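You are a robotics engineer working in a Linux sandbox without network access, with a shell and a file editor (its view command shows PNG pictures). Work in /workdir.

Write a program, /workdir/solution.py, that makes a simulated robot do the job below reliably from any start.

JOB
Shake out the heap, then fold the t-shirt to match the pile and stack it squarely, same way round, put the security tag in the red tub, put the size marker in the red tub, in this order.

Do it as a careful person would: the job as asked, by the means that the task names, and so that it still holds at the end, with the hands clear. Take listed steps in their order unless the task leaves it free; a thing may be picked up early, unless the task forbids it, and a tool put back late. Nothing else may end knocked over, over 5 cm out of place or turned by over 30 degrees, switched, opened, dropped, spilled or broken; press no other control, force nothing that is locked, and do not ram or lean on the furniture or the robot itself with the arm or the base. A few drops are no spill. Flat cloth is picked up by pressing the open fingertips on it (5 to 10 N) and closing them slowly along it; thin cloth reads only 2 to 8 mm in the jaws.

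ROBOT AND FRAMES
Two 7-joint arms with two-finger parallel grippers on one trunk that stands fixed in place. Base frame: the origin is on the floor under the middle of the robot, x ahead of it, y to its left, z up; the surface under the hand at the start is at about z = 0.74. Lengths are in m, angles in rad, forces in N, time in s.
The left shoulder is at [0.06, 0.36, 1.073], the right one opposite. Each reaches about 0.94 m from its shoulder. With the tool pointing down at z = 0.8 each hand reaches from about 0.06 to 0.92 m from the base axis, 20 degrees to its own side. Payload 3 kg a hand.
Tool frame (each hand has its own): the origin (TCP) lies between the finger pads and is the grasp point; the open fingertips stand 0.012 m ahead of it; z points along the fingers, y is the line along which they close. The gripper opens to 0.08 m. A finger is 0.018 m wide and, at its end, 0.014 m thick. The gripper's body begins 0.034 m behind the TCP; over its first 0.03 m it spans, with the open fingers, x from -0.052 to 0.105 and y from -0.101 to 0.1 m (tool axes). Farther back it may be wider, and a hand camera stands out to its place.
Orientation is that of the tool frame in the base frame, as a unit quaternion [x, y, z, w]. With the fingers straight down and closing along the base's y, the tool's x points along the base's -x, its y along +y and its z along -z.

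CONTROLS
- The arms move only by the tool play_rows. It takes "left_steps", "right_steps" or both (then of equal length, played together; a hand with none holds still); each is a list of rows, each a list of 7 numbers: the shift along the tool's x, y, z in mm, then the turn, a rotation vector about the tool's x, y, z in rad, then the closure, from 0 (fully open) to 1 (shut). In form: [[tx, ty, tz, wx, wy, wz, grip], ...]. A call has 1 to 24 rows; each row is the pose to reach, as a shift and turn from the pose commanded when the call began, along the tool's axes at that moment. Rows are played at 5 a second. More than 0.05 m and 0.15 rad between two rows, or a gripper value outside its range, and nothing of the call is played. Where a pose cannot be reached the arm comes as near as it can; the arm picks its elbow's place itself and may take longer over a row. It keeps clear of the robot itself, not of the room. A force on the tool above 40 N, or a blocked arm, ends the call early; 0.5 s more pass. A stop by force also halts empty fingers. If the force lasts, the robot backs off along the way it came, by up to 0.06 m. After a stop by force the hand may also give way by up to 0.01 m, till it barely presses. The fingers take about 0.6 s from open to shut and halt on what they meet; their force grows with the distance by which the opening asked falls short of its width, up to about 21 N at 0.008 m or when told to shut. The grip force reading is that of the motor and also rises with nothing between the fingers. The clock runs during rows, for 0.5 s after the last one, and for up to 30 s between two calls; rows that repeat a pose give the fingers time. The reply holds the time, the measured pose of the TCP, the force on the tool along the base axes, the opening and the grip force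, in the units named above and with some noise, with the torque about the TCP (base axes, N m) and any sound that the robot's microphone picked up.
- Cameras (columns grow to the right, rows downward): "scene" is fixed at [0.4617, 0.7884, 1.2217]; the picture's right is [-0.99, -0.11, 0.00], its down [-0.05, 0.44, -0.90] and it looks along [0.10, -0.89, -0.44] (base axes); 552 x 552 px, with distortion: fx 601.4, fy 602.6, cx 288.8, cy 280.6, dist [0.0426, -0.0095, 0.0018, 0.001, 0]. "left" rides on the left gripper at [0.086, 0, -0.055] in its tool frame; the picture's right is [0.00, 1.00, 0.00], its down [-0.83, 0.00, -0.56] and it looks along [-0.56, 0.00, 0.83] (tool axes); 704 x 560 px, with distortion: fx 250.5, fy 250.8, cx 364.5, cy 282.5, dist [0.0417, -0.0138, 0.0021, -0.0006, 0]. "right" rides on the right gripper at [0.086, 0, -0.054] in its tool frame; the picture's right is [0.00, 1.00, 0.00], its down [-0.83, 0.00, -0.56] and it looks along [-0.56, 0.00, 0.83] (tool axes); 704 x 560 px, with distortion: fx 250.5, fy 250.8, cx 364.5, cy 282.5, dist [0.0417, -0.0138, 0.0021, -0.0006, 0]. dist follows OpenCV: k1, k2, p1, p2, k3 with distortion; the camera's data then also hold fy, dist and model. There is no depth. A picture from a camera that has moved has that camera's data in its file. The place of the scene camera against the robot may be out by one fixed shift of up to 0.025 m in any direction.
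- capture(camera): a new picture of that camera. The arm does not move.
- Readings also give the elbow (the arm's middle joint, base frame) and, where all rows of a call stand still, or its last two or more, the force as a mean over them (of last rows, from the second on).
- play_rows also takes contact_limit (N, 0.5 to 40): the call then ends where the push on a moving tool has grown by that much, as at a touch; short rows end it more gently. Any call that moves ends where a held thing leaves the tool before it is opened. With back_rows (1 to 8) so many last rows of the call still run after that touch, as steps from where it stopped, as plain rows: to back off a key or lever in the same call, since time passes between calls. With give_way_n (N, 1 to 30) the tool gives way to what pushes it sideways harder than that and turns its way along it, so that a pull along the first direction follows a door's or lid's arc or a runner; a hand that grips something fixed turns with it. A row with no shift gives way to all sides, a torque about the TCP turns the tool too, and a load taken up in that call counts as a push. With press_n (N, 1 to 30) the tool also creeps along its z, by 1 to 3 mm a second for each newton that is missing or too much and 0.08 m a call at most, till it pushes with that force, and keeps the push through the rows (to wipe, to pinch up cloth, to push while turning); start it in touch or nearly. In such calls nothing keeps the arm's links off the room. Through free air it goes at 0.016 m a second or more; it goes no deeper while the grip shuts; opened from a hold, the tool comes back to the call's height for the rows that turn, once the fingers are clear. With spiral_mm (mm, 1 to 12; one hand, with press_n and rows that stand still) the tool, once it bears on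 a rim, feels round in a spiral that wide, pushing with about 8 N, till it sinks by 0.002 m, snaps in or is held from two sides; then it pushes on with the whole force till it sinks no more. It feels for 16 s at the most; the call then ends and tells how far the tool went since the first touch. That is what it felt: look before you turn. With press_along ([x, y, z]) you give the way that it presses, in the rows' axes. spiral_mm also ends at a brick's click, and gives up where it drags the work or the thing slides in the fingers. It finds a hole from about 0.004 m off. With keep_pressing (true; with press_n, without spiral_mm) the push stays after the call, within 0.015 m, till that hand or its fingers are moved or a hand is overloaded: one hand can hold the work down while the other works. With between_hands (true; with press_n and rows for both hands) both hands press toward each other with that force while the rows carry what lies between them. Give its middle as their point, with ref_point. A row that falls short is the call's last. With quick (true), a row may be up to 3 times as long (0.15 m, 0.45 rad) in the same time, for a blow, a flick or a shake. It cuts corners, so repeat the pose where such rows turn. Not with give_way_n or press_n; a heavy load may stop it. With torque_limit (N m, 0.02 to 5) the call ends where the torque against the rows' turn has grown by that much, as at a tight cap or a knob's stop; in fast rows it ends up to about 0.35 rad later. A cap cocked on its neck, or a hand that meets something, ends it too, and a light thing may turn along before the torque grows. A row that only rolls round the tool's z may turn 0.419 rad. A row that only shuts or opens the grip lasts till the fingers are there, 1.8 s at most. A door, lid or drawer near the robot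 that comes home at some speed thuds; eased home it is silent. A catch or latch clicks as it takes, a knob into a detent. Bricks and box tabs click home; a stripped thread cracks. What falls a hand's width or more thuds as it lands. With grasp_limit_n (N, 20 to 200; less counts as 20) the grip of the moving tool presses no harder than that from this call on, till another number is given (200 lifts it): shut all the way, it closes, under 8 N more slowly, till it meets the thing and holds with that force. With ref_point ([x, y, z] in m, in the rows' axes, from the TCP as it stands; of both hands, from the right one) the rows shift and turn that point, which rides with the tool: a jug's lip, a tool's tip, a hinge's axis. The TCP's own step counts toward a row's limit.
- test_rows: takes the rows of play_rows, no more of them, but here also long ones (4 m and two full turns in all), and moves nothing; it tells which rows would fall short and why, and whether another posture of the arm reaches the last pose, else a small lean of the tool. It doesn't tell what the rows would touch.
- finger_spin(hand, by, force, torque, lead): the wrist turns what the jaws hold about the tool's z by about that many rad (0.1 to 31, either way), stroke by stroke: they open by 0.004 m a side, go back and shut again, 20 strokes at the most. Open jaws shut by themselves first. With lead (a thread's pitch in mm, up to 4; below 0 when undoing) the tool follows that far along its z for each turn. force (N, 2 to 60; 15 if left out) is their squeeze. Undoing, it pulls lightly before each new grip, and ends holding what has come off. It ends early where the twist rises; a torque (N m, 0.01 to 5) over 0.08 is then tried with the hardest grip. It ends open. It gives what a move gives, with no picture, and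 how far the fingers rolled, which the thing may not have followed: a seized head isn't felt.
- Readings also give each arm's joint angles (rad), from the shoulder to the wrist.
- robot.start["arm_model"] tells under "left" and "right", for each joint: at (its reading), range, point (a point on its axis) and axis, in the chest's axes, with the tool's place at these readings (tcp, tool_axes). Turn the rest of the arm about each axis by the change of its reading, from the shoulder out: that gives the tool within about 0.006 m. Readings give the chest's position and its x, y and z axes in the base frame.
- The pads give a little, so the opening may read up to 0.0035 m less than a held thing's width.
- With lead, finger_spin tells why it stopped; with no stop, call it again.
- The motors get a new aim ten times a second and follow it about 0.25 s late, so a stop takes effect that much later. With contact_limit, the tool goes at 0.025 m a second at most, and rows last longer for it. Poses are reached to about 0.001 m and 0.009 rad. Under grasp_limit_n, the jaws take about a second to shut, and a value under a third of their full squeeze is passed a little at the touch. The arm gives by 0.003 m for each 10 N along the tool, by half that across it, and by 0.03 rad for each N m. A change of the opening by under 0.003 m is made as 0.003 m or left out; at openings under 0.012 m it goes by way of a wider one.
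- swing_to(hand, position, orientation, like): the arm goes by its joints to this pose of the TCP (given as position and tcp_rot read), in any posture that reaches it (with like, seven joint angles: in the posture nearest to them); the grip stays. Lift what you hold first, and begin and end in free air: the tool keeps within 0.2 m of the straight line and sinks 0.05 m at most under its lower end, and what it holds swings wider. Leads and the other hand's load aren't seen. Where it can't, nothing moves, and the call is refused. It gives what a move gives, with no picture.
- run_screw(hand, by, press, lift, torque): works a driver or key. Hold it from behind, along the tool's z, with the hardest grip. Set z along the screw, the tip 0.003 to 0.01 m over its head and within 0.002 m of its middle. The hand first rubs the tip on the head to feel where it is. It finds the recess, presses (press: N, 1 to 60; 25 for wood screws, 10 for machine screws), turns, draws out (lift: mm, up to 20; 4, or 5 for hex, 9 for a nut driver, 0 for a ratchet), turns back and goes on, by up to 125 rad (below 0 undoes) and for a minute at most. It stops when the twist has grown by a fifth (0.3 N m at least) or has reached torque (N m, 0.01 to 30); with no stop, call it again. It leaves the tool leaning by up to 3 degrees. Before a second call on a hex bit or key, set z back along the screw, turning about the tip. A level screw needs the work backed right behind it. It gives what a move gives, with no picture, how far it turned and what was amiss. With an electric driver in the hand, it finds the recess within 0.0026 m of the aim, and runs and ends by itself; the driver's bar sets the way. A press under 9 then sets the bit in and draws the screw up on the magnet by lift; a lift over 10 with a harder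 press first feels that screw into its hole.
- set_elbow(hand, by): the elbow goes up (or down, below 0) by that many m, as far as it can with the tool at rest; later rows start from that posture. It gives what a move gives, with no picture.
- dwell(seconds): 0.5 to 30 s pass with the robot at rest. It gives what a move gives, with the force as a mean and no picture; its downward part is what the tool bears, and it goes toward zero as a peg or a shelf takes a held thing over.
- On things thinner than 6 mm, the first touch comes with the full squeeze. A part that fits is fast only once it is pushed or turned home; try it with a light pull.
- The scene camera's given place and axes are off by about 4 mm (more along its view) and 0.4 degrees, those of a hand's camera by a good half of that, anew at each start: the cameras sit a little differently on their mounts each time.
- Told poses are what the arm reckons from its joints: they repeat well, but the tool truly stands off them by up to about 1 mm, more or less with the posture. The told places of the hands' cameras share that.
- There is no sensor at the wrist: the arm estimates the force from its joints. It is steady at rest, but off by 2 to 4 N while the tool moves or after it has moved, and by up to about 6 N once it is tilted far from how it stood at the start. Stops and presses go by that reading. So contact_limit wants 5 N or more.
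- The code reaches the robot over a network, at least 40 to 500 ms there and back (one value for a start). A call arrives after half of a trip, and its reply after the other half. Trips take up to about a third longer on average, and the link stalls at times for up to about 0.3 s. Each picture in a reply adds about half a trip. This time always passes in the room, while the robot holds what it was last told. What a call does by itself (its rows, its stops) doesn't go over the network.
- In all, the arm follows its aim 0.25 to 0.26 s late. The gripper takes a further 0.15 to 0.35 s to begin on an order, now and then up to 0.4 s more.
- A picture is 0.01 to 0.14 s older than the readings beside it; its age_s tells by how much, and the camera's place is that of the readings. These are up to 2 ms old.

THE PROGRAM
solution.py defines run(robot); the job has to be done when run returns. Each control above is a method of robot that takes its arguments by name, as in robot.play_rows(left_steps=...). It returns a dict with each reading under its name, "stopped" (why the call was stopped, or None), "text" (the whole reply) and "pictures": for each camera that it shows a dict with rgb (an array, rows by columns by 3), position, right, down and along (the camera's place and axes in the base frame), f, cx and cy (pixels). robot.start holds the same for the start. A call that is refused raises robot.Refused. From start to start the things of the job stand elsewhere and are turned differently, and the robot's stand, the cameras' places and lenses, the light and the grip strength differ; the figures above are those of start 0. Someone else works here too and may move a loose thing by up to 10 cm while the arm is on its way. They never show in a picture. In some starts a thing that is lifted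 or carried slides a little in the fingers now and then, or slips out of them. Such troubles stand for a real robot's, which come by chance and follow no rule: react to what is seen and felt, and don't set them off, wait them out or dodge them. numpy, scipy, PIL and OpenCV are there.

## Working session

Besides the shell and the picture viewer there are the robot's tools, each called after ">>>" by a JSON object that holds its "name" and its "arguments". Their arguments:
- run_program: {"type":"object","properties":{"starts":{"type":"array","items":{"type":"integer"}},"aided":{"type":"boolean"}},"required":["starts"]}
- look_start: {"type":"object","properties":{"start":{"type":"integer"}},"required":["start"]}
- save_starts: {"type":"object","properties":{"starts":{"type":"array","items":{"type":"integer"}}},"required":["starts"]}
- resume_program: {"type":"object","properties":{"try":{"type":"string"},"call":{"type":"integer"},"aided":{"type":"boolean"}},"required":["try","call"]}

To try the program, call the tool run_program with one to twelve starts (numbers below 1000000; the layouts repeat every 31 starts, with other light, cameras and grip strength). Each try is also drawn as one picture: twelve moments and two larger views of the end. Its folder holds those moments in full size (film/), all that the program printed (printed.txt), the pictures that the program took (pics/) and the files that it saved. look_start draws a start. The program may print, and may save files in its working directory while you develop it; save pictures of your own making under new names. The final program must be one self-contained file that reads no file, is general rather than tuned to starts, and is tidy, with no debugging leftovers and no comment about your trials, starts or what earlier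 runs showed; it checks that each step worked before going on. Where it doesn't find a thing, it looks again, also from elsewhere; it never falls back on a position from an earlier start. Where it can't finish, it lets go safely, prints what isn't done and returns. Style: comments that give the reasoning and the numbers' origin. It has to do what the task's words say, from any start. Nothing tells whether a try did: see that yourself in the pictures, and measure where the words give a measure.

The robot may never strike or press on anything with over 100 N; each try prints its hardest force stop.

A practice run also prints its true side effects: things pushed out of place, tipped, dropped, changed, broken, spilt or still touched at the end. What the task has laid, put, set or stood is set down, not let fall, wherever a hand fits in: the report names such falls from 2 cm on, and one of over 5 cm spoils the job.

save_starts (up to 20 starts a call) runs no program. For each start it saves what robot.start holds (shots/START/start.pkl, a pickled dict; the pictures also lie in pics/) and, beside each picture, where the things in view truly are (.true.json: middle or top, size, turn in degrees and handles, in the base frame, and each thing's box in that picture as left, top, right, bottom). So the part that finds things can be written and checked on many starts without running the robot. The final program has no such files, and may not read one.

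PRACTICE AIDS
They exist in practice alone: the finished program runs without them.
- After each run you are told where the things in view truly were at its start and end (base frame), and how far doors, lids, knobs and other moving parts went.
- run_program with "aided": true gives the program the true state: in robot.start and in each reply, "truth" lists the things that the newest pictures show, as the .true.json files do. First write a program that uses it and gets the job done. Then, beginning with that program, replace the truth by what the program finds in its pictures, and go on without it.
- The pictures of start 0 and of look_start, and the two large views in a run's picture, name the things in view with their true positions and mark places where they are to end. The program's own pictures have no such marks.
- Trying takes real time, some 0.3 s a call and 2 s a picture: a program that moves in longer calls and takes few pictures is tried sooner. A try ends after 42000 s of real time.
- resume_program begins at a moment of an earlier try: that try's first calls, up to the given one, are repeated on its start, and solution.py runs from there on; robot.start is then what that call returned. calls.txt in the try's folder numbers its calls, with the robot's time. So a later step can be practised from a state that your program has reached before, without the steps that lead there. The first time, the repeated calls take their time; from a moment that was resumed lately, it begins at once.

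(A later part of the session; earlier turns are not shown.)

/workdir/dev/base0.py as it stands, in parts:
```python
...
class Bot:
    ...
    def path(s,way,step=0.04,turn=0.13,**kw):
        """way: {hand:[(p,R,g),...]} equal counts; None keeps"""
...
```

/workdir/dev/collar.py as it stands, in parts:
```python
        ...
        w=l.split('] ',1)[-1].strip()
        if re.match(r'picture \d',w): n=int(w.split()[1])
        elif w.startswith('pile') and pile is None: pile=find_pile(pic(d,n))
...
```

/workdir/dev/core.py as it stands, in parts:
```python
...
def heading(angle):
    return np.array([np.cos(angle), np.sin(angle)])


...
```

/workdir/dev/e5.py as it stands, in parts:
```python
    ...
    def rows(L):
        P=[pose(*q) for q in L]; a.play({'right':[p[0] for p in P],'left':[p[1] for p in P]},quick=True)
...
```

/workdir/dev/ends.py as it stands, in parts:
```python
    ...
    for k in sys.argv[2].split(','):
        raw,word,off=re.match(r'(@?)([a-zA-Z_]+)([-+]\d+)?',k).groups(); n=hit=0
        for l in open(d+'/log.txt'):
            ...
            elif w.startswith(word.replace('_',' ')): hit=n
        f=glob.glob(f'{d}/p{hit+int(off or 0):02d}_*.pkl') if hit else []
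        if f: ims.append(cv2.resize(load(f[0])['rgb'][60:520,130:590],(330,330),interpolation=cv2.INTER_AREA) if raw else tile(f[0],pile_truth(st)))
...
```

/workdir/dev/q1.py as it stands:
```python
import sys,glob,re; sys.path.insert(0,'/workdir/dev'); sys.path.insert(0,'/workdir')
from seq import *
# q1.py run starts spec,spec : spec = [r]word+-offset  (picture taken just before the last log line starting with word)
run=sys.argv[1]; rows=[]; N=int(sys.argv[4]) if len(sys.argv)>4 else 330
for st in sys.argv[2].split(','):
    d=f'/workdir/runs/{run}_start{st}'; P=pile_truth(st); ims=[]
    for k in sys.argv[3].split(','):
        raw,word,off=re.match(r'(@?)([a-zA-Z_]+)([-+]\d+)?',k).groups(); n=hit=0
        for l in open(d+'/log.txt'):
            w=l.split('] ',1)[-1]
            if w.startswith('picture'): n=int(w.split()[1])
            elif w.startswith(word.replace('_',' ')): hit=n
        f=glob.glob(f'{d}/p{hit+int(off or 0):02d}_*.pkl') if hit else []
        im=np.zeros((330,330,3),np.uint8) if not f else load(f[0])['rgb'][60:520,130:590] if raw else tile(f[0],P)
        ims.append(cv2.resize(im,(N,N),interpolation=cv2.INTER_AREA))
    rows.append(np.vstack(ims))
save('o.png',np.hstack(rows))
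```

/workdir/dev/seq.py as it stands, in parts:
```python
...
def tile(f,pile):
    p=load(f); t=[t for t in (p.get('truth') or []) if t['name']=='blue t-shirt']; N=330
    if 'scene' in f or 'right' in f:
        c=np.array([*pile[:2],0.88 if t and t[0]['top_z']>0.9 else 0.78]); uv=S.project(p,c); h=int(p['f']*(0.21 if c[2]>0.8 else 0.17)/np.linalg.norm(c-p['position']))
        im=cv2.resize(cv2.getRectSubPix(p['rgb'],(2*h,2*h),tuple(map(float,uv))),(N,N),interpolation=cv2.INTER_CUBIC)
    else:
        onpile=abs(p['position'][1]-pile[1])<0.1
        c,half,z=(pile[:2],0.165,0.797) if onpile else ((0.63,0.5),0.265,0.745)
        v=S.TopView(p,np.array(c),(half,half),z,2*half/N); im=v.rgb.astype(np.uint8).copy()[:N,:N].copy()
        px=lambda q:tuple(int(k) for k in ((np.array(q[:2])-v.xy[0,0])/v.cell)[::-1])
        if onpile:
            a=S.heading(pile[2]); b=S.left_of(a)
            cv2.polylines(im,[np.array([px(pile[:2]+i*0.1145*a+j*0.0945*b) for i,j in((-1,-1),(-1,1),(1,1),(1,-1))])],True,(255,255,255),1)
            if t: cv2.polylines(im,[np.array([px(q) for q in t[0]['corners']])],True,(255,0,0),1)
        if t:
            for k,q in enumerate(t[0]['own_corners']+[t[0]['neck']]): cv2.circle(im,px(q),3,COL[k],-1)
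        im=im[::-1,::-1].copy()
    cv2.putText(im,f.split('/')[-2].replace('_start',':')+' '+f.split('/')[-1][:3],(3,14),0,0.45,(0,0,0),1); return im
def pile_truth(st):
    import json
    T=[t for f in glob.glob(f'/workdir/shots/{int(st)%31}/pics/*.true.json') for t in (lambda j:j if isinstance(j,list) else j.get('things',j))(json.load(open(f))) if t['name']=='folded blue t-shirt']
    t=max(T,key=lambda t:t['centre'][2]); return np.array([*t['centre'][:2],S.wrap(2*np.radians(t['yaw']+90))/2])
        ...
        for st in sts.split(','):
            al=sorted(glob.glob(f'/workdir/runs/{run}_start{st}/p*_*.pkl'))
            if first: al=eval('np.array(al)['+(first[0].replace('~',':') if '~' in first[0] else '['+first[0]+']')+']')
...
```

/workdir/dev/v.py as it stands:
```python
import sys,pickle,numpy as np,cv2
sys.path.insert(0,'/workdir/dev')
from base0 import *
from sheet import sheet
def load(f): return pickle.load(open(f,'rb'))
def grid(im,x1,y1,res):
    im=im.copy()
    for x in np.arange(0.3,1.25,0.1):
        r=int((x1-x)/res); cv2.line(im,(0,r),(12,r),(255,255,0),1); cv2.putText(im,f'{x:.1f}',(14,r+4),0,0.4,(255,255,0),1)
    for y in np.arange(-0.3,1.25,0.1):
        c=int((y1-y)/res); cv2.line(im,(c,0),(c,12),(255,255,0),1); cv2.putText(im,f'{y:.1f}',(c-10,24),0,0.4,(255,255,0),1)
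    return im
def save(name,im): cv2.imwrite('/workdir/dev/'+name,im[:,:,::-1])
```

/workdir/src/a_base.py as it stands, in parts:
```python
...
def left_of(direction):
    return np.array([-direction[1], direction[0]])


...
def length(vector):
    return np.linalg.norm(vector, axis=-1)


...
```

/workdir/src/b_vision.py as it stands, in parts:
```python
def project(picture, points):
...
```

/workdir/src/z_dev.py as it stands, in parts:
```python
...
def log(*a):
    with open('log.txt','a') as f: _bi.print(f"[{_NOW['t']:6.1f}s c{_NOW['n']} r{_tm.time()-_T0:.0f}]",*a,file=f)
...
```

View /workdir/dev/o.png

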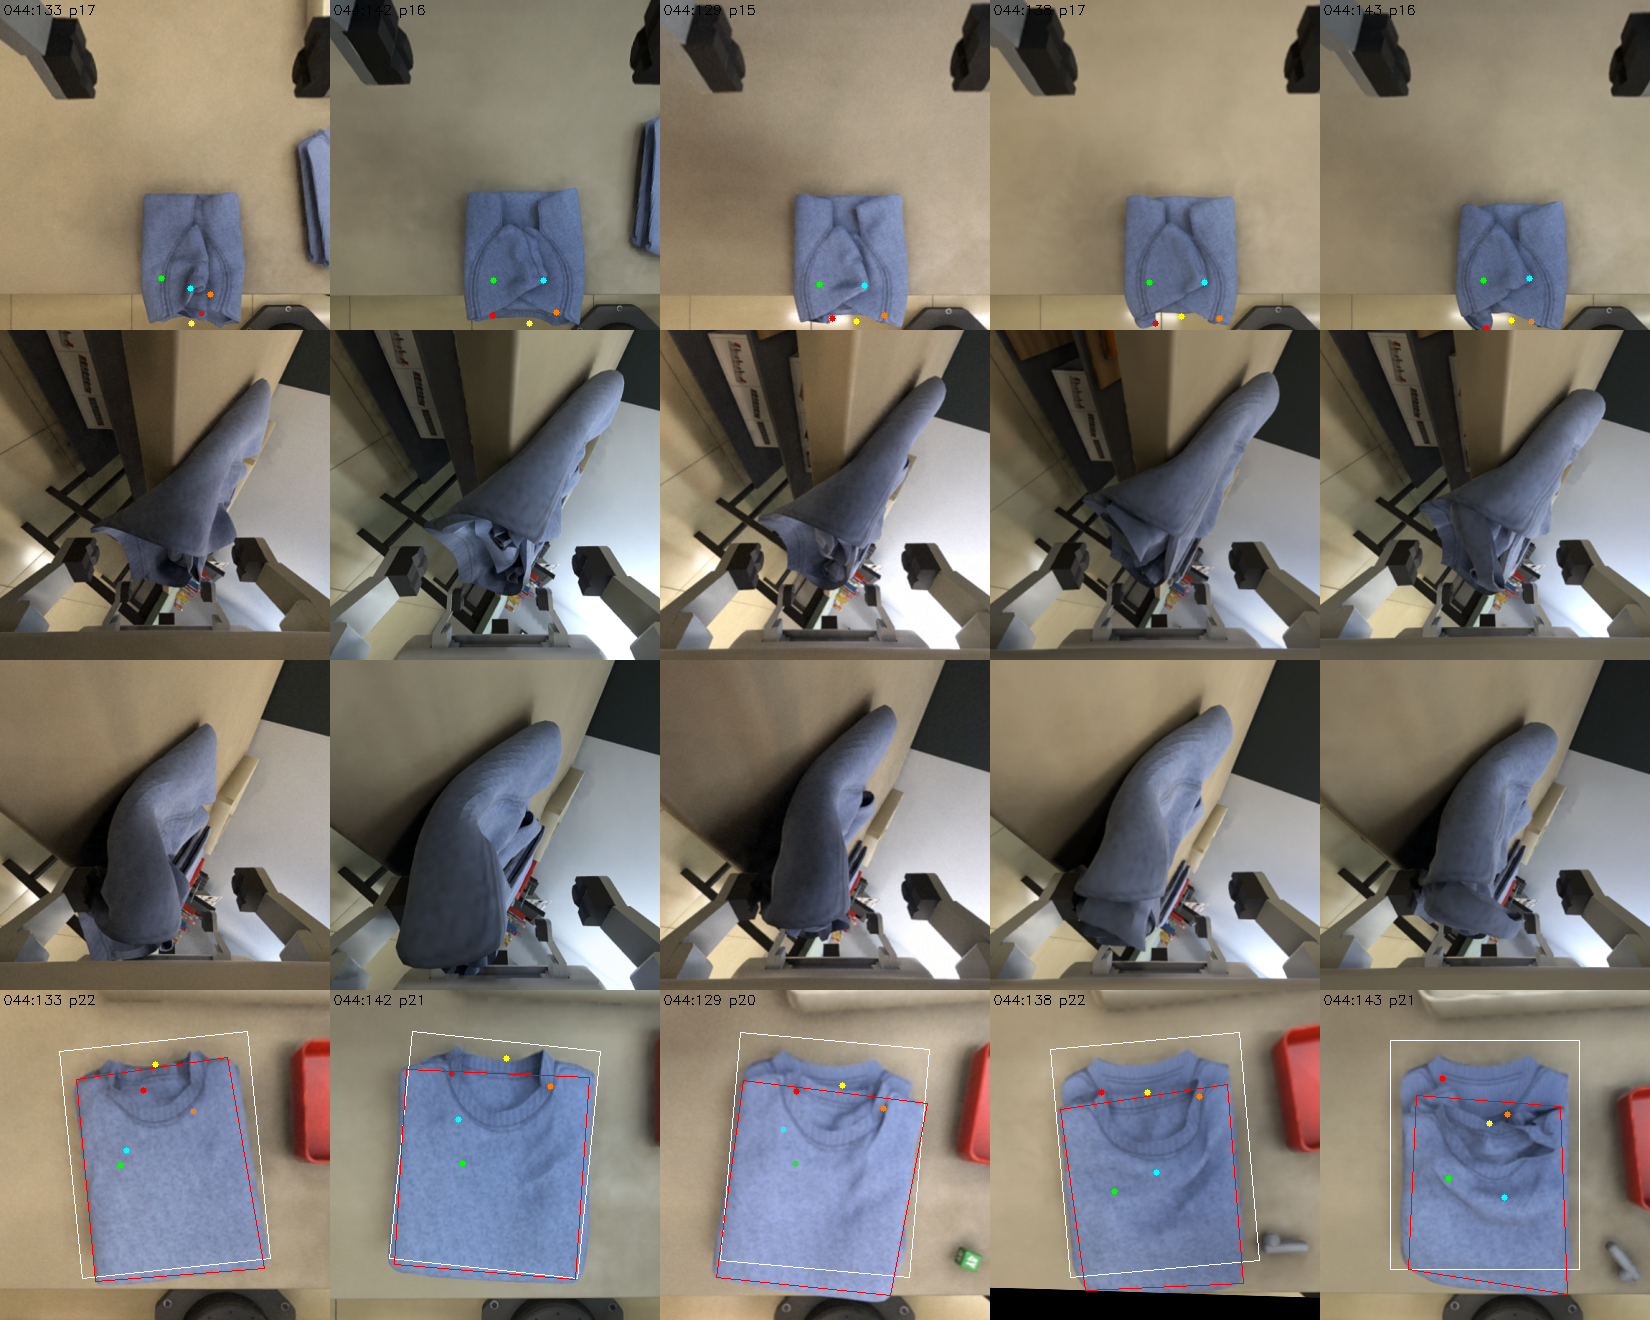

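```bash
cd /workdir && cat > dev/sizes.py <<'EOF'
import sys,glob,re; sys.path.insert(0,'/workdir/dev'); sys.path.insert(0,'/workdir')
from seq import *
for run in sys.argv[1].split(','):
  for d in sorted(glob.glob(f'/workdir/runs/{run}_start*'),key=lambda d:int(d.split('start')[1])):
    st=d.split('start')[1]; P=pile_truth(st); a=S.heading(P[2]); b=S.left_of(a); out=''; first=True
    def T(n): return [t for t in load(glob.glob(f'{d}/p{n:02d}_*.pkl')[0])['truth'] if t['name']=='blue t-shirt'][0]
    for l in open(d+'/log.txt'):
        w=l.split('] ',1)[-1].split()
        if not w: continue
        if w[0]=='picture' and w[1].isdigit(): n=int(w[1])
        elif w[0]=='fit': size=w[-3]; first=True
        elif w[0]=='packet' and w[1]!='gaps' and first:
            t=T(n); first=False; C=np.array(t['own_corners']); K=np.array(t['corners']); far=np.sort(K[:,0])[2:].mean()
            out=f"{run}:{st} half {size} seen {w[5]},{w[6]} table {np.round(np.array(t['size'][:2])*1000)} neck-fold {1000*(far-t['neck'][0]):.0f} hem-fold {1000*(far-C[0,0]):.0f},{1000*(far-C[1,0]):.0f}"
        elif w[0]=='end':
            t=T(n); loc=lambda q:np.array([(np.array(q[:2])-P[:2])@a,(np.array(q[:2])-P[:2])@b])*1000
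            C=np.array([loc(q) for q in t['corners']]); x=np.sort(C[:,0]); y=np.sort(C[:,1]); H=np.array([loc(q) for q in t['own_corners']])
            print(out,f"| end {np.round(np.array(t['size'][:2])*1000)} x {x[:2].mean():.0f}..{x[2:].mean():.0f} y {y[:2].mean():.0f}..{y[2:].mean():.0f} neck {loc(t['neck']).round()} hem {H[0,0]:.0f},{H[1,0]:.0f} top {t['top_z']*1000-782:.0f}")
EOF
python3 dev/sizes.py 041,042,044; python3 - <<'EOF'
import sys; sys.path.insert(0,'/workdir/dev'); sys.path.insert(0,'/workdir')
from seq import *
p=load(sorted(__import__('glob').glob('/workdir/runs/044_start142/p*_scene.pkl'))[-1])
for t in p['truth']:
    if 'shirt' in t['name']: print({k:v for k,v in t.items() if k!='box'})
EOF
```

```text
{'name': 'blue t-shirt', 'centre': [0.568, 0.183, 0.795], 'corners': [[0.461, 0.1, 0.793], [0.663, 0.086, 0.812], [0.671, 0.269, 0.803], [0.476, 0.281, 0.796]], 'top_z': 0.822, 'own_corners': [[0.667, 0.224, 0.789], [0.654, 0.125, 0.795], [0.577, 0.213, 0.794], [0.621, 0.217, 0.783]], 'lies_open': 0.28, 'neck': [0.682, 0.169, 0.783]}Traceback (most recent call last):
  File "/workdir/dev/sizes.py", line 14, in <module>
    out=f"{run}:{st} half {size} seen {w[5]},{w[6]} table {np.round(np.array(t['size'][:2])*1000)} neck-fold {1000*(far-t['neck'][0]):.0f} hem-fold {1000*(far-C[0,0]):.0f},{1000*(far-C[1,0]):.0f}"
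                                                                             ~^^^^^^^^
KeyError: 'size'
```

```bash
cd /workdir && python3 - <<'EOF'
s=open('dev/sizes.py').read()
s=s.replace("np.round(np.array(t['size'][:2])*1000)","sz(t)")
s=s.replace("for run in","def sz(t):\n    K=np.array(t['corners'])[:,:2]; e=S.length(K-np.roll(K,1,0)); return np.sort(np.round([(e[0]+e[2])*500,(e[1]+e[3])*500]))[::-1]\nfor run in",1)
open('dev/sizes.py','w').write(s)
EOF
python3 dev/sizes.py 041,042,044; python3 - <<'EOF'
import sys; sys.path.insert(0,'/workdir/dev'); sys.path.insert(0,'/workdir')
from seq import *
p=load('/workdir/runs/044_start142/p01_left.pkl')
for t in p['truth']:
    if 'shirt' in t['name']: print({k:v for k,v in t.items() if k!='box'})
EOF
```

```text
041:67 half 0.235 seen 0.215,0.173 table [216. 157.] neck-fold 218 hem-fold 197,194 | end [197. 161.] x -117..79 y -78..83 neck [94. 31.] hem 84,64 top 40
041:68 half 0.232 seen 0.225,0.177 table [214. 153.] neck-fold 212 hem-fold 186,201 | end [193. 174.] x -107..86 y -79..94 neck [98. 11.] hem 87,74 top 40
041:71 half 0.224 seen 0.216,0.176 table [205. 165.] neck-fold 213 hem-fold 197,194 | end [176. 175.] x -102..74 y -90..86 neck [84. -6.] hem 78,61 top 52
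041:74 half 0.219 seen 0.21,0.173 table [203. 158.] neck-fold 208 hem-fold 194,194 | end [179. 161.] x -90..88 y -81..79 neck [92. 16.] hem 84,59 top 48
041:80 half 0.224 seen 0.209,0.189 table [200. 173.] neck-fold 213 hem-fold 185,197 | end [188. 174.] x -101..74 y -86..102 neck [87.  5.] hem 75,69 top 48
041:85 half 0.216 seen 0.205,0.184 table [195. 174.] neck-fold 205 hem-fold 166,184 | end [217. 155.] x -87..62 y -89..127 neck [ 57. -13.] hem 63,86 top 51
041:89 half 0.22 seen 0.204,0.167 table [210. 140.] neck-fold 208 hem-fold 202,147 | end [171. 160.] x -87..82 y -75..85 neck [89.  9.] hem 76,31 top 46
041:90 half 0.234 seen 0.226,0.176 table [220. 148.] neck-fold 215 hem-fold 178,200 | end [196. 173.] x -105..90 y -79..94 neck [92. 21.] hem 69,83 top 47
041:92 half 0.228 seen 0.213,0.176 table [200. 163.] neck-fold 211 hem-fold 187,196 | end [185. 175.] x -97..86 y -83..92 neck [99. -7.] hem 96,72 top 45
042:94 half 0.23 seen 0.215,0.175 table [200. 160.] neck-fold 211 hem-fold 184,172 | end [166. 148.] x -74..92 y -69..79 neck [83.  8.] hem 90,59 top 55
042:96 half 0.23 seen 0.222,0.197 table [214. 174.] neck-fold 221 hem-fold 181,178 | end [201. 195.] x -70..123 y -107..89 neck [130. -14.] hem 65,116 top 38
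042:103 half 0.234 seen 0.222,0.175 table [206. 159.] neck-fold 216 hem-fold 186,194 | end [190. 174.] x -109..80 y -81..92 neck [ 93. -19.] hem 80,56 top 45
042:104 half 0.229 seen 0.213,0.179 table [201. 170.] neck-fold 211 hem-fold 167,196 | end [169. 160.] x -72..87 y -78..90 neck [90. -6.] hem 75,87 top 57
042:106 half 0.235 seen 0.219,0.174 table [209. 165.] neck-fold 219 hem-fold 182,194 | end [167. 167.] x -83..83 y -76..90 neck [92.  4.] hem 78,61 top 53
042:110 half 0.234 seen 0.226,0.181 table [212. 163.] neck-fold 222 hem-fold 188,190 | end [189. 165.] x -83..80 y -91..98 neck [ 87. -24.] hem 77,69 top 52
042:115 half 0.238 seen 0.226,0.179 table [207. 167.] neck-fold 217 hem-fold 170,182 | end [196. 169.] x -93..103 y -80..89 neck [ 98. -12.] hem 75,67 top 42
042:116 half 0.238 seen 0.226,0.186 table [208. 174.] neck-fold 219 hem-fold 182,187 | end [184. 181.] x -82..101 y -92..87 neck [120. -13.] hem 98,75 top 49
042:118 half 0.232 seen 0.217,0.194 table [206. 175.] neck-fold 217 hem-fold 182,196 | end [194. 168.] x -103..64 y -98..94 neck [ 75. -20.] hem 65,43 top 50
042:118 half 0.239 seen 0.227,0.175 table [208. 163.] neck-fold 219 hem-fold 178,188 | end [197. 176.] x -102..95 y -82..94 neck [110.   0.] hem 74,70 top 40
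042:122 half 0.226 seen 0.213,0.183 table [213. 154.] neck-fold 215 hem-fold 176,182 | end [198. 180.] x -89..108 y -90..89 neck [122.  -4.] hem 74,68 top 37
044:125 half 0.231 seen 0.222,0.175 table [218. 152.] neck-fold 217 hem-fold 175,194 | end [200. 171.] x -119..81 y -91..80 neck [88. 11.] hem 63,71 top 40
044:128 half 0.23 seen 0.219,0.173 table [207. 157.] neck-fold 216 hem-fold 200,196 | end [196. 157.] x -113..83 y -76..81 neck [61.  8.] hem 83,75 top 51
044:129 half 0.231 seen 0.217,0.176 table [208. 164.] neck-fold 220 hem-fold 192,199 | end [197. 180.] x -133..63 y -88..92 neck [ 70. -12.] hem 60,51 top 37
044:130 half 0.228 seen 0.214,0.158 table [216. 138.] neck-fold 211 hem-fold 144,196 | end [202. 156.] x -120..82 y -86..70 neck [61.  1.] hem 60,69 top 53
044:133 half 0.228 seen 0.212,0.157 table [211. 142.] neck-fold 217 hem-fold 190,161 | end [209. 161.] x -121..87 y -80..81 neck [90. -0.] hem 66,40 top 36
044:135 half 0.235 seen 0.223,0.172 table [212. 162.] neck-fold 217 hem-fold 172,188 | end [182. 170.] x -114..55 y -77..105 neck [63. -2.] hem 68,28 top 48
044:136 half 0.227 seen 0.207,0.177 table [197. 164.] neck-fold 210 hem-fold 146,183 | end [184. 181.] x -123..61 y -97..84 neck [75. -7.] hem 52,41 top 40
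044:138 half 0.229 seen 0.214,0.176 table [200. 165.] neck-fold 209 hem-fold 199,200 | end [191. 164.] x -133..58 y -78..85 neck [62.  2.] hem 66,54 top 48
044:142 half 0.238 seen 0.227,0.191 table [204. 164.] neck-fold 219 hem-fold 186,195 | end [199. 182.] x -118..81 y -90..92 neck [97. -2.] hem 76,73 top 40
044:143 half 0.219 seen 0.205,0.17 table [193. 155.] neck-fold 207 hem-fold 179,193 | end [181. 153.] x -127..54 y -80..72 neck [31. -5.] hem 76,40 top 53
{'name': 'blue t-shirt', 'centre': [0.668, 0.443, 0.77], 'corners': [[0.56, 0.445, 0.751], [0.709, 0.329, 0.748], [0.764, 0.426, 0.743], [0.655, 0.532, 0.749]], 'top_z': 0.838, 'own_corners': [[0.598, 0.435, 0.742], [0.653, 0.441, 0.741], [0.705, 0.341, 0.741], [0.609, 0.518, 0.741]], 'lies_open': 0.2, 'neck': [0.755, 0.416, 0.744]}
{'name': 'folded blue t-shirt', 'centre': [0.586, 0.181, 0.771], 'size': [0.189, 0.229, 0.021], 'yaw': -96.0, 'tilt': 0, 'foot_top_z': [0.761, 0.782]}
{'name': 'folded blue t-shirt', 'centre': [0.596, 0.178, 0.75], 'size': [0.189, 0.229, 0.021], 'yaw': -99.0, 'tilt': 0, 'foot_top_z': [0.738, 0.762]}
```

```bash
cd /workdir && cat > dev/zoom.py <<'EOF'
import sys,glob,re; sys.path.insert(0,'/workdir/dev'); sys.path.insert(0,'/workdir')
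from seq import *
# zoom.py run starts words [N] [half px]: raw crops round the pile, of the picture before each log word
run=sys.argv[1]; rows=[]; N=int(sys.argv[4]) if len(sys.argv)>4 else 330
for st in sys.argv[2].split(','):
    d=f'/workdir/runs/{run}_start{st}'; P=pile_truth(st); ims=[]
    for k in sys.argv[3].split(','):
        word,off=re.match(r'([a-zA-Z_]+)([-+]\d+)?',k).groups(); n=hit=0
        for l in open(d+'/log.txt'):
            w=l.split('] ',1)[-1]
            if re.match(r'picture \d',w): n=int(w.split()[1])
            elif w.startswith(word.replace('_',' ')): hit=n
        f=glob.glob(f'{d}/p{hit+int(off or 0):02d}_*.pkl') if hit else []
        if not f: ims.append(np.zeros((N*3//4,N,3),np.uint8)); continue
        p=load(f[0]); c=np.array([P[0],P[1],0.80]); u,v=S.project(p,c); h=0.17*p['f']/((c-p['position'])@p['along'])
        if 'left' in f[0]: h*=1.1
        M=np.array([[2*h/N,0,u-h],[0,2*h/N,v-h*0.75]]); im=cv2.warpAffine(p['rgb'],M,(N,N*3//4),flags=cv2.INTER_CUBIC|cv2.WARP_INVERSE_MAP)
        im=np.clip(im*(190/np.percentile(im[...,2],90)),0,255).astype(np.uint8); cv2.putText(im,f'{st} {k}',(3,14),0,0.45,(0,0,0)); ims.append(im)
    rows.append(np.vstack(ims))
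save('o.png',np.hstack(rows))
EOF
python3 dev/zoom.py 044 133,128,130,135,143 laid,end,stack 380
```

```text
(no output)
```

View /workdir/dev/o.png

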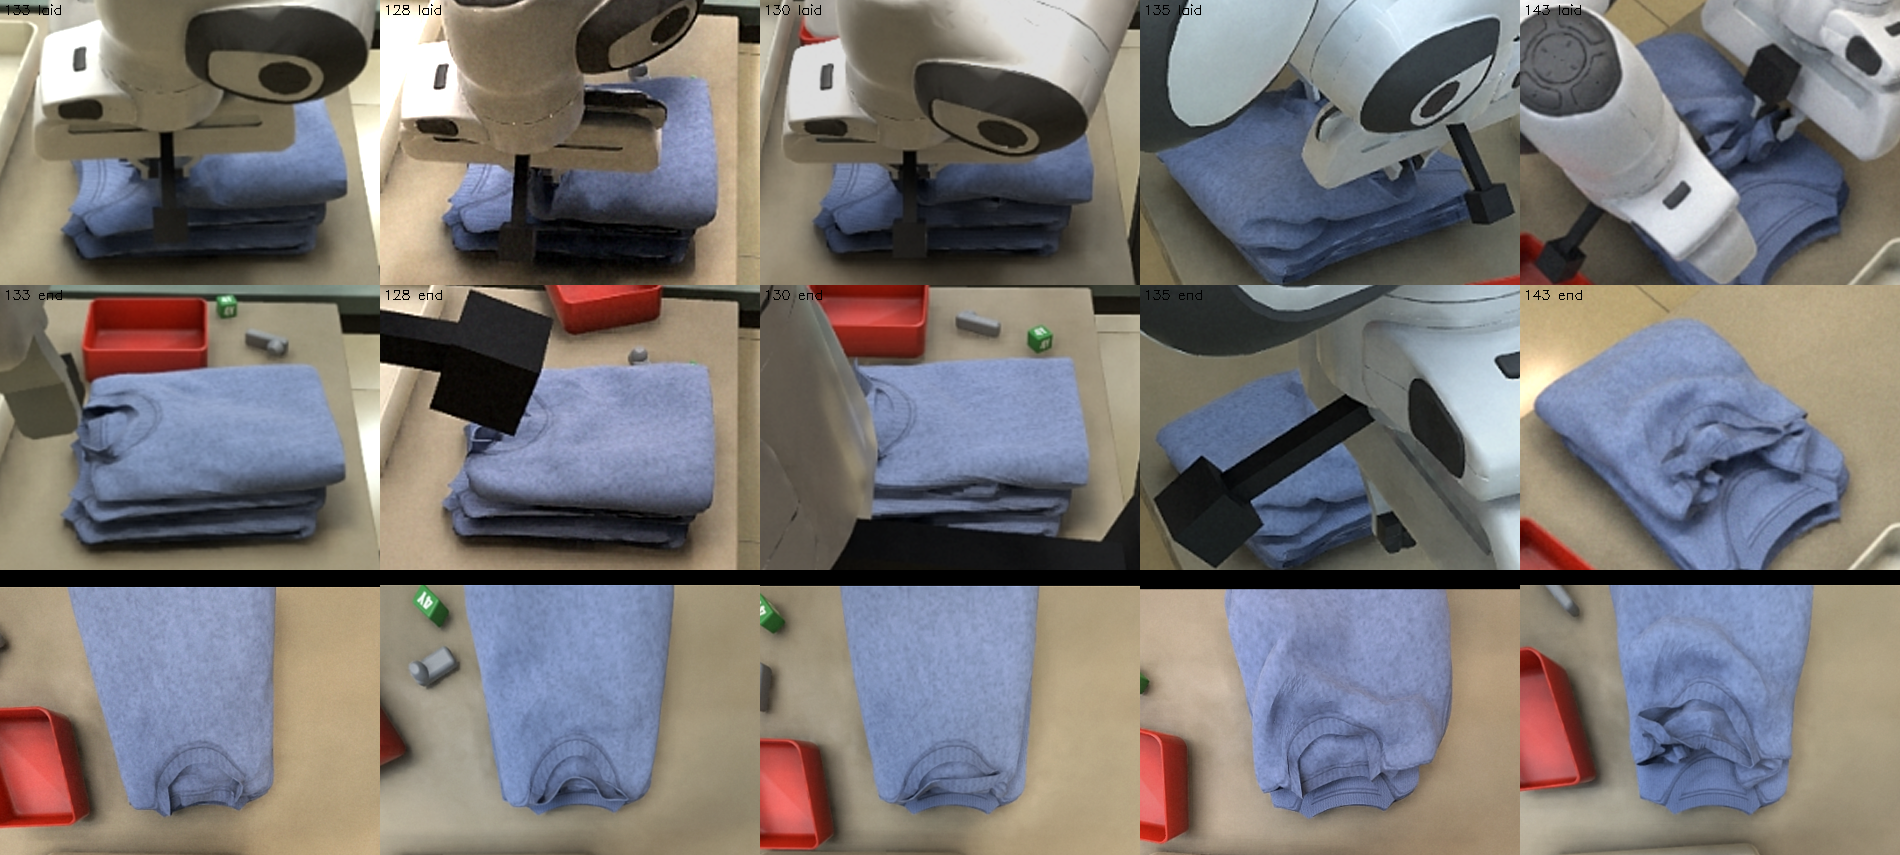

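```bash
cd /workdir && for d in runs/042_* runs/044_*; do echo -n "${d#runs/} "; grep -h "profile\|\] packet 0" $d/log.txt | head -3 | sed 's/^\[[^]]*\] //; s/profile //; s/skew.*size//; s/off.*//' | tr '\n' '|'; echo; done; python3 dev/q1.py 044 130,133,142,125,136 "fit,profile_1,profile_" 300
```

```text
042_start103 1 0.113 0.081 [80, 82, 82, 83]|-1 0.113 0.086 [93, 94, 93, 90]|packet 0.016  0.222 0.175 |
042_start104 1 0.16 0.081 [88, 91, 93, 91]|-1 0.104 0.079 [84, 85, 87, 87]|packet 0.011  0.213 0.179 |
042_start106 1 0.157 0.081 [93, 91, 92, 92]|-1 0.107 0.079 [87, 88, 88, 88]|packet 0.012  0.219 0.174 |
042_start107 1 0.155 0.081 [90, 91, 93, 91]|-1 0.123 0.078 [71, 74, 74, 72]|packet 0.013  0.224 0.179 |
042_start110 1 0.113 0.081 [68, 72, 74, 74]|-1 0.102 0.092 [105, 109, 111, 110]|packet 0.011  0.226 0.181 |
042_start112 
042_start115 1 0.121 0.081 [80, 82, 82, 82]|-1 0.095 0.087 [99, 101, 101, 102]|packet 0.012  0.226 0.179 |
042_start116 1 0.15 0.081 [88, 90, 89, 89]|-1 0.098 0.081 [100, 103, 104, 104]|packet 0.014  0.226 0.186 |
042_start118 1 0.16 0.081 [93, 92, 92, 92]|-1 0.109 0.079 [98, 102, 104, 105]|packet 0.013  0.217 0.194 |
042_start122 1 0.124 0.081 [75, 75, 74, 68]|-1 0.106 0.091 [96, 99, 99, 100]|packet 0.012  0.213 0.183 |
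042_start94 1 0.153 0.081 [85, 89, 90, 87]|-1 0.099 0.081 [87, 89, 90, 92]|packet 0.019  0.215 0.175 |
042_start96 1 0.164 0.081 [85, 85, 85, 81]|-1 0.097 0.084 [108, 112, 112, 113]|packet 0.021  0.222 0.197 |
044_start125 1 0.16 0.081 [101, 101, 102, 101]|-1 0.111 0.072 [76, 79, 77, 74]|packet 0.014  0.222 0.175 |
044_start127 1 0.159 0.081 [84, 84, 84, 84]|-1 0.104 0.084 [95, 93, 93, 91]|packet 0.014  0.218 0.177 |
044_start128 1 0.161 0.081 [88, 92, 90, 90]|-1 0.104 0.08 [87, 87, 87, 88]|packet 0.013  0.219 0.173 |
044_start129 1 0.154 0.081 [83, 84, 86, 85]|-1 0.097 0.083 [98, 100, 101, 101]|packet 0.011  0.217 0.176 |
044_start130 1 0.16 0.081 [92, 93, 95, 93]|-1 0.105 0.077 [59, 67, 68, 69]|packet 0.072  0.214 0.158 |
044_start133 1 0.16 0.081 [83, 85, 85, 81]|-1 0.097 0.084 [70, 74, 76, 76]|packet 0.066  0.212 0.157 |
044_start135 1 0.152 0.081 [87, 85, 87, 86]|-1 0.095 0.083 [85, 87, 88, 91]|packet 0.017  0.223 0.172 |
044_start136 1 0.154 0.081 [87, 89, 90, 89]|-1 0.135 0.081 [85, 85, 86, 85]|packet 0.018  0.207 0.177 |
044_start137 1 0.16 0.081 [88, 89, 91, 90]|-1 0.105 0.079 [70, 73, 74, 74]|packet 0.058  0.212 0.161 |
044_start138 1 0.159 0.081 [85, 87, 88, 87]|-1 0.104 0.082 [92, 95, 94, 93]|packet 0.012  0.214 0.176 |
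044_start142 1 0.159 0.081 [85, 90, 91, 88]|-1 0.107 0.08 [96, 99, 100, 101]|packet 0.013  0.227 0.191 |
044_start143 1 0.162 0.081 [91, 91, 91, 89]|-1 0.102 0.079 [72, 77, 78, 79]|packet 0.036  0.205 0.17 |
```

View /workdir/dev/o.png

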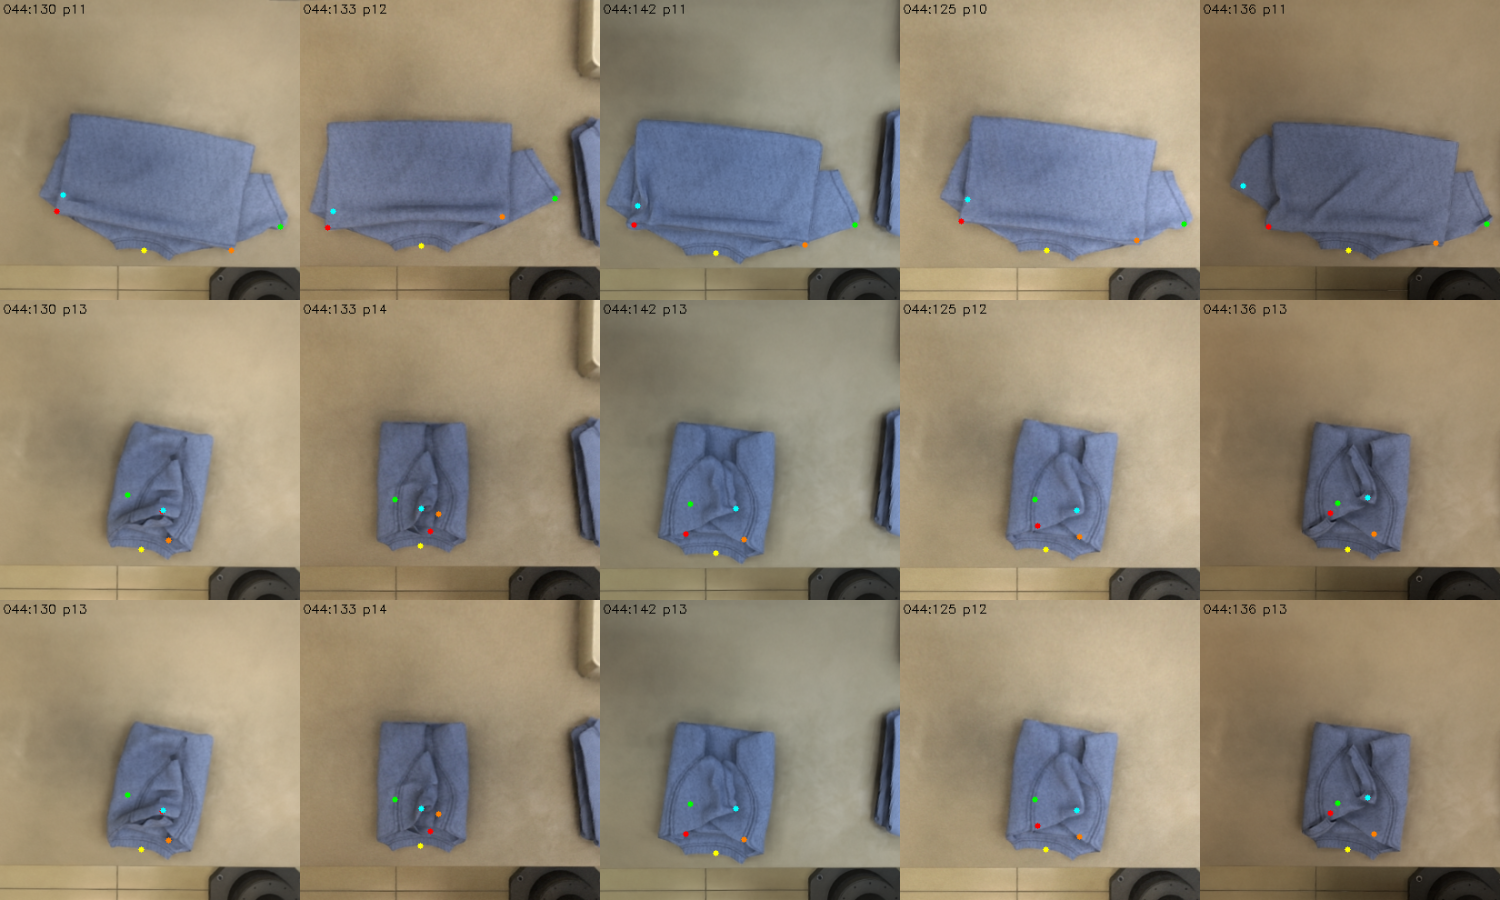

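```bash
cd /workdir && python3 - <<'EOF'
import glob,re,numpy as np
rows=[]
for d in sorted(glob.glob('runs/04[124]_*')):
    L=[l.split('] ',1)[-1] for l in open(d+'/log.txt')]
    for i,l in enumerate(L):
        if l.startswith('profile -1'):
            w=l.split(); depth,half=float(w[2]),float(w[3]); pr=np.mean(eval(l[l.index('['):]))/1000
            p=[x for x in L[:i] if x.startswith('pinch')][-1].split()
            slack=np.interp(depth+half,(0.183,0.197),(0.025,0)) if '044' in d else 0
            rows.append((float(p[-1][1:]),d[5:],round(depth+half,3),round(pr-half+slack/2,3),p[2]))
for r in sorted(rows): print(r)
EOF
diff dev/c_job_042.py dev/c_job_044.py | grep -n "slack\|carry_edge"; grep -n "carry_edge(cuff" dev/c_job_041.py
```

```text
(2.7, '042_start96', 0.181, np.float64(0.027), 's3:4/h0:7')
(2.8, '041_start70', 0.235, np.float64(0.015), 's3:0')
(2.9, '044_start143', 0.181, np.float64(0.01), 's3:3/h0:6')
(3.2, '041_start71', 0.186, np.float64(0.008), 's3:4')
(3.2, '041_start80', 0.184, np.float64(0.02), 's3:3/h0:7')
(3.2, '042_start104', 0.183, np.float64(0.007), 's3:4')
(3.3, '042_start115', 0.182, np.float64(0.014), 's3:4/h0:7')
(3.4, '042_start106', 0.186, np.float64(0.009), 's3:4')
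(3.4, '044_start129', 0.18, np.float64(0.03), 's3:4/h0:7')
(3.6, '042_start110', 0.194, np.float64(0.017), 's3:4/h0:7')
(3.6, '044_start127', 0.188, np.float64(0.017), 's3:3/h0:7')
(3.6, '044_start135', 0.178, np.float64(0.017), 's3:4/h0:6')
(3.8, '041_start67', 0.191, np.float64(-0.0), 's3:3')
(3.8, '044_start128', 0.184, np.float64(0.019), 's3:3')
(3.9, '042_start103', 0.199, np.float64(0.007), 's3:2/h0:7')
(3.9, '044_start142', 0.187, np.float64(0.028), 's3:4/h0:7')
(4.0, '044_start130', 0.182, np.float64(0.001), 's3:3/h0:6')
(4.0, '044_start138', 0.186, np.float64(0.021), 's3:3')
(4.1, '042_start118', 0.188, np.float64(0.023), 's3:4/h0:7')
(4.1, '044_start133', 0.181, np.float64(0.002), 's3:3/h0:6')
(4.1, '044_start137', 0.184, np.float64(0.005), 's3:3/h0:6')
(4.2, '041_start89', 0.182, np.float64(-0.005), 's3:2/h0:7')
(4.2, '042_start107', 0.201, np.float64(-0.005), 's3:2')
(4.2, '042_start122', 0.197, np.float64(0.008), 's3:2/h0:6')
(4.3, '041_start68', 0.185, np.float64(0.01), 's3:3')
(4.3, '041_start74', 0.185, np.float64(0.006), 's3:3/h0:7')
(4.3, '041_start90', 0.192, np.float64(0.004), 's3:3')
(4.3, '044_start125', 0.183, np.float64(0.017), 's3:4/h0:7')
(4.4, '042_start116', 0.179, np.float64(0.022), 's3:3')
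(4.4, '042_start118', 0.187, np.float64(0.012), 's3:4/h0:7')
(4.4, '042_start94', 0.18, np.float64(0.008), 's3:3')
(4.5, '041_start85', 0.187, np.float64(0.013), 's3:3/h0:7')
(4.6, '041_start92', 0.186, np.float64(0.01), 's3:3')
(4.8, '044_start136', 0.216, np.float64(0.004), 's3:0')
68:<             slack = np.interp(depth, (0.11, 0.135), (0.015, 0))
70:>             slack = np.interp(depth + half, (0.183, 0.197), (0.025, 0))
412:            self.carry_edge(cuff, out, -(2 * depth - 0.047 + slack) * out, 0.55 * depth - 0.006, low)
```

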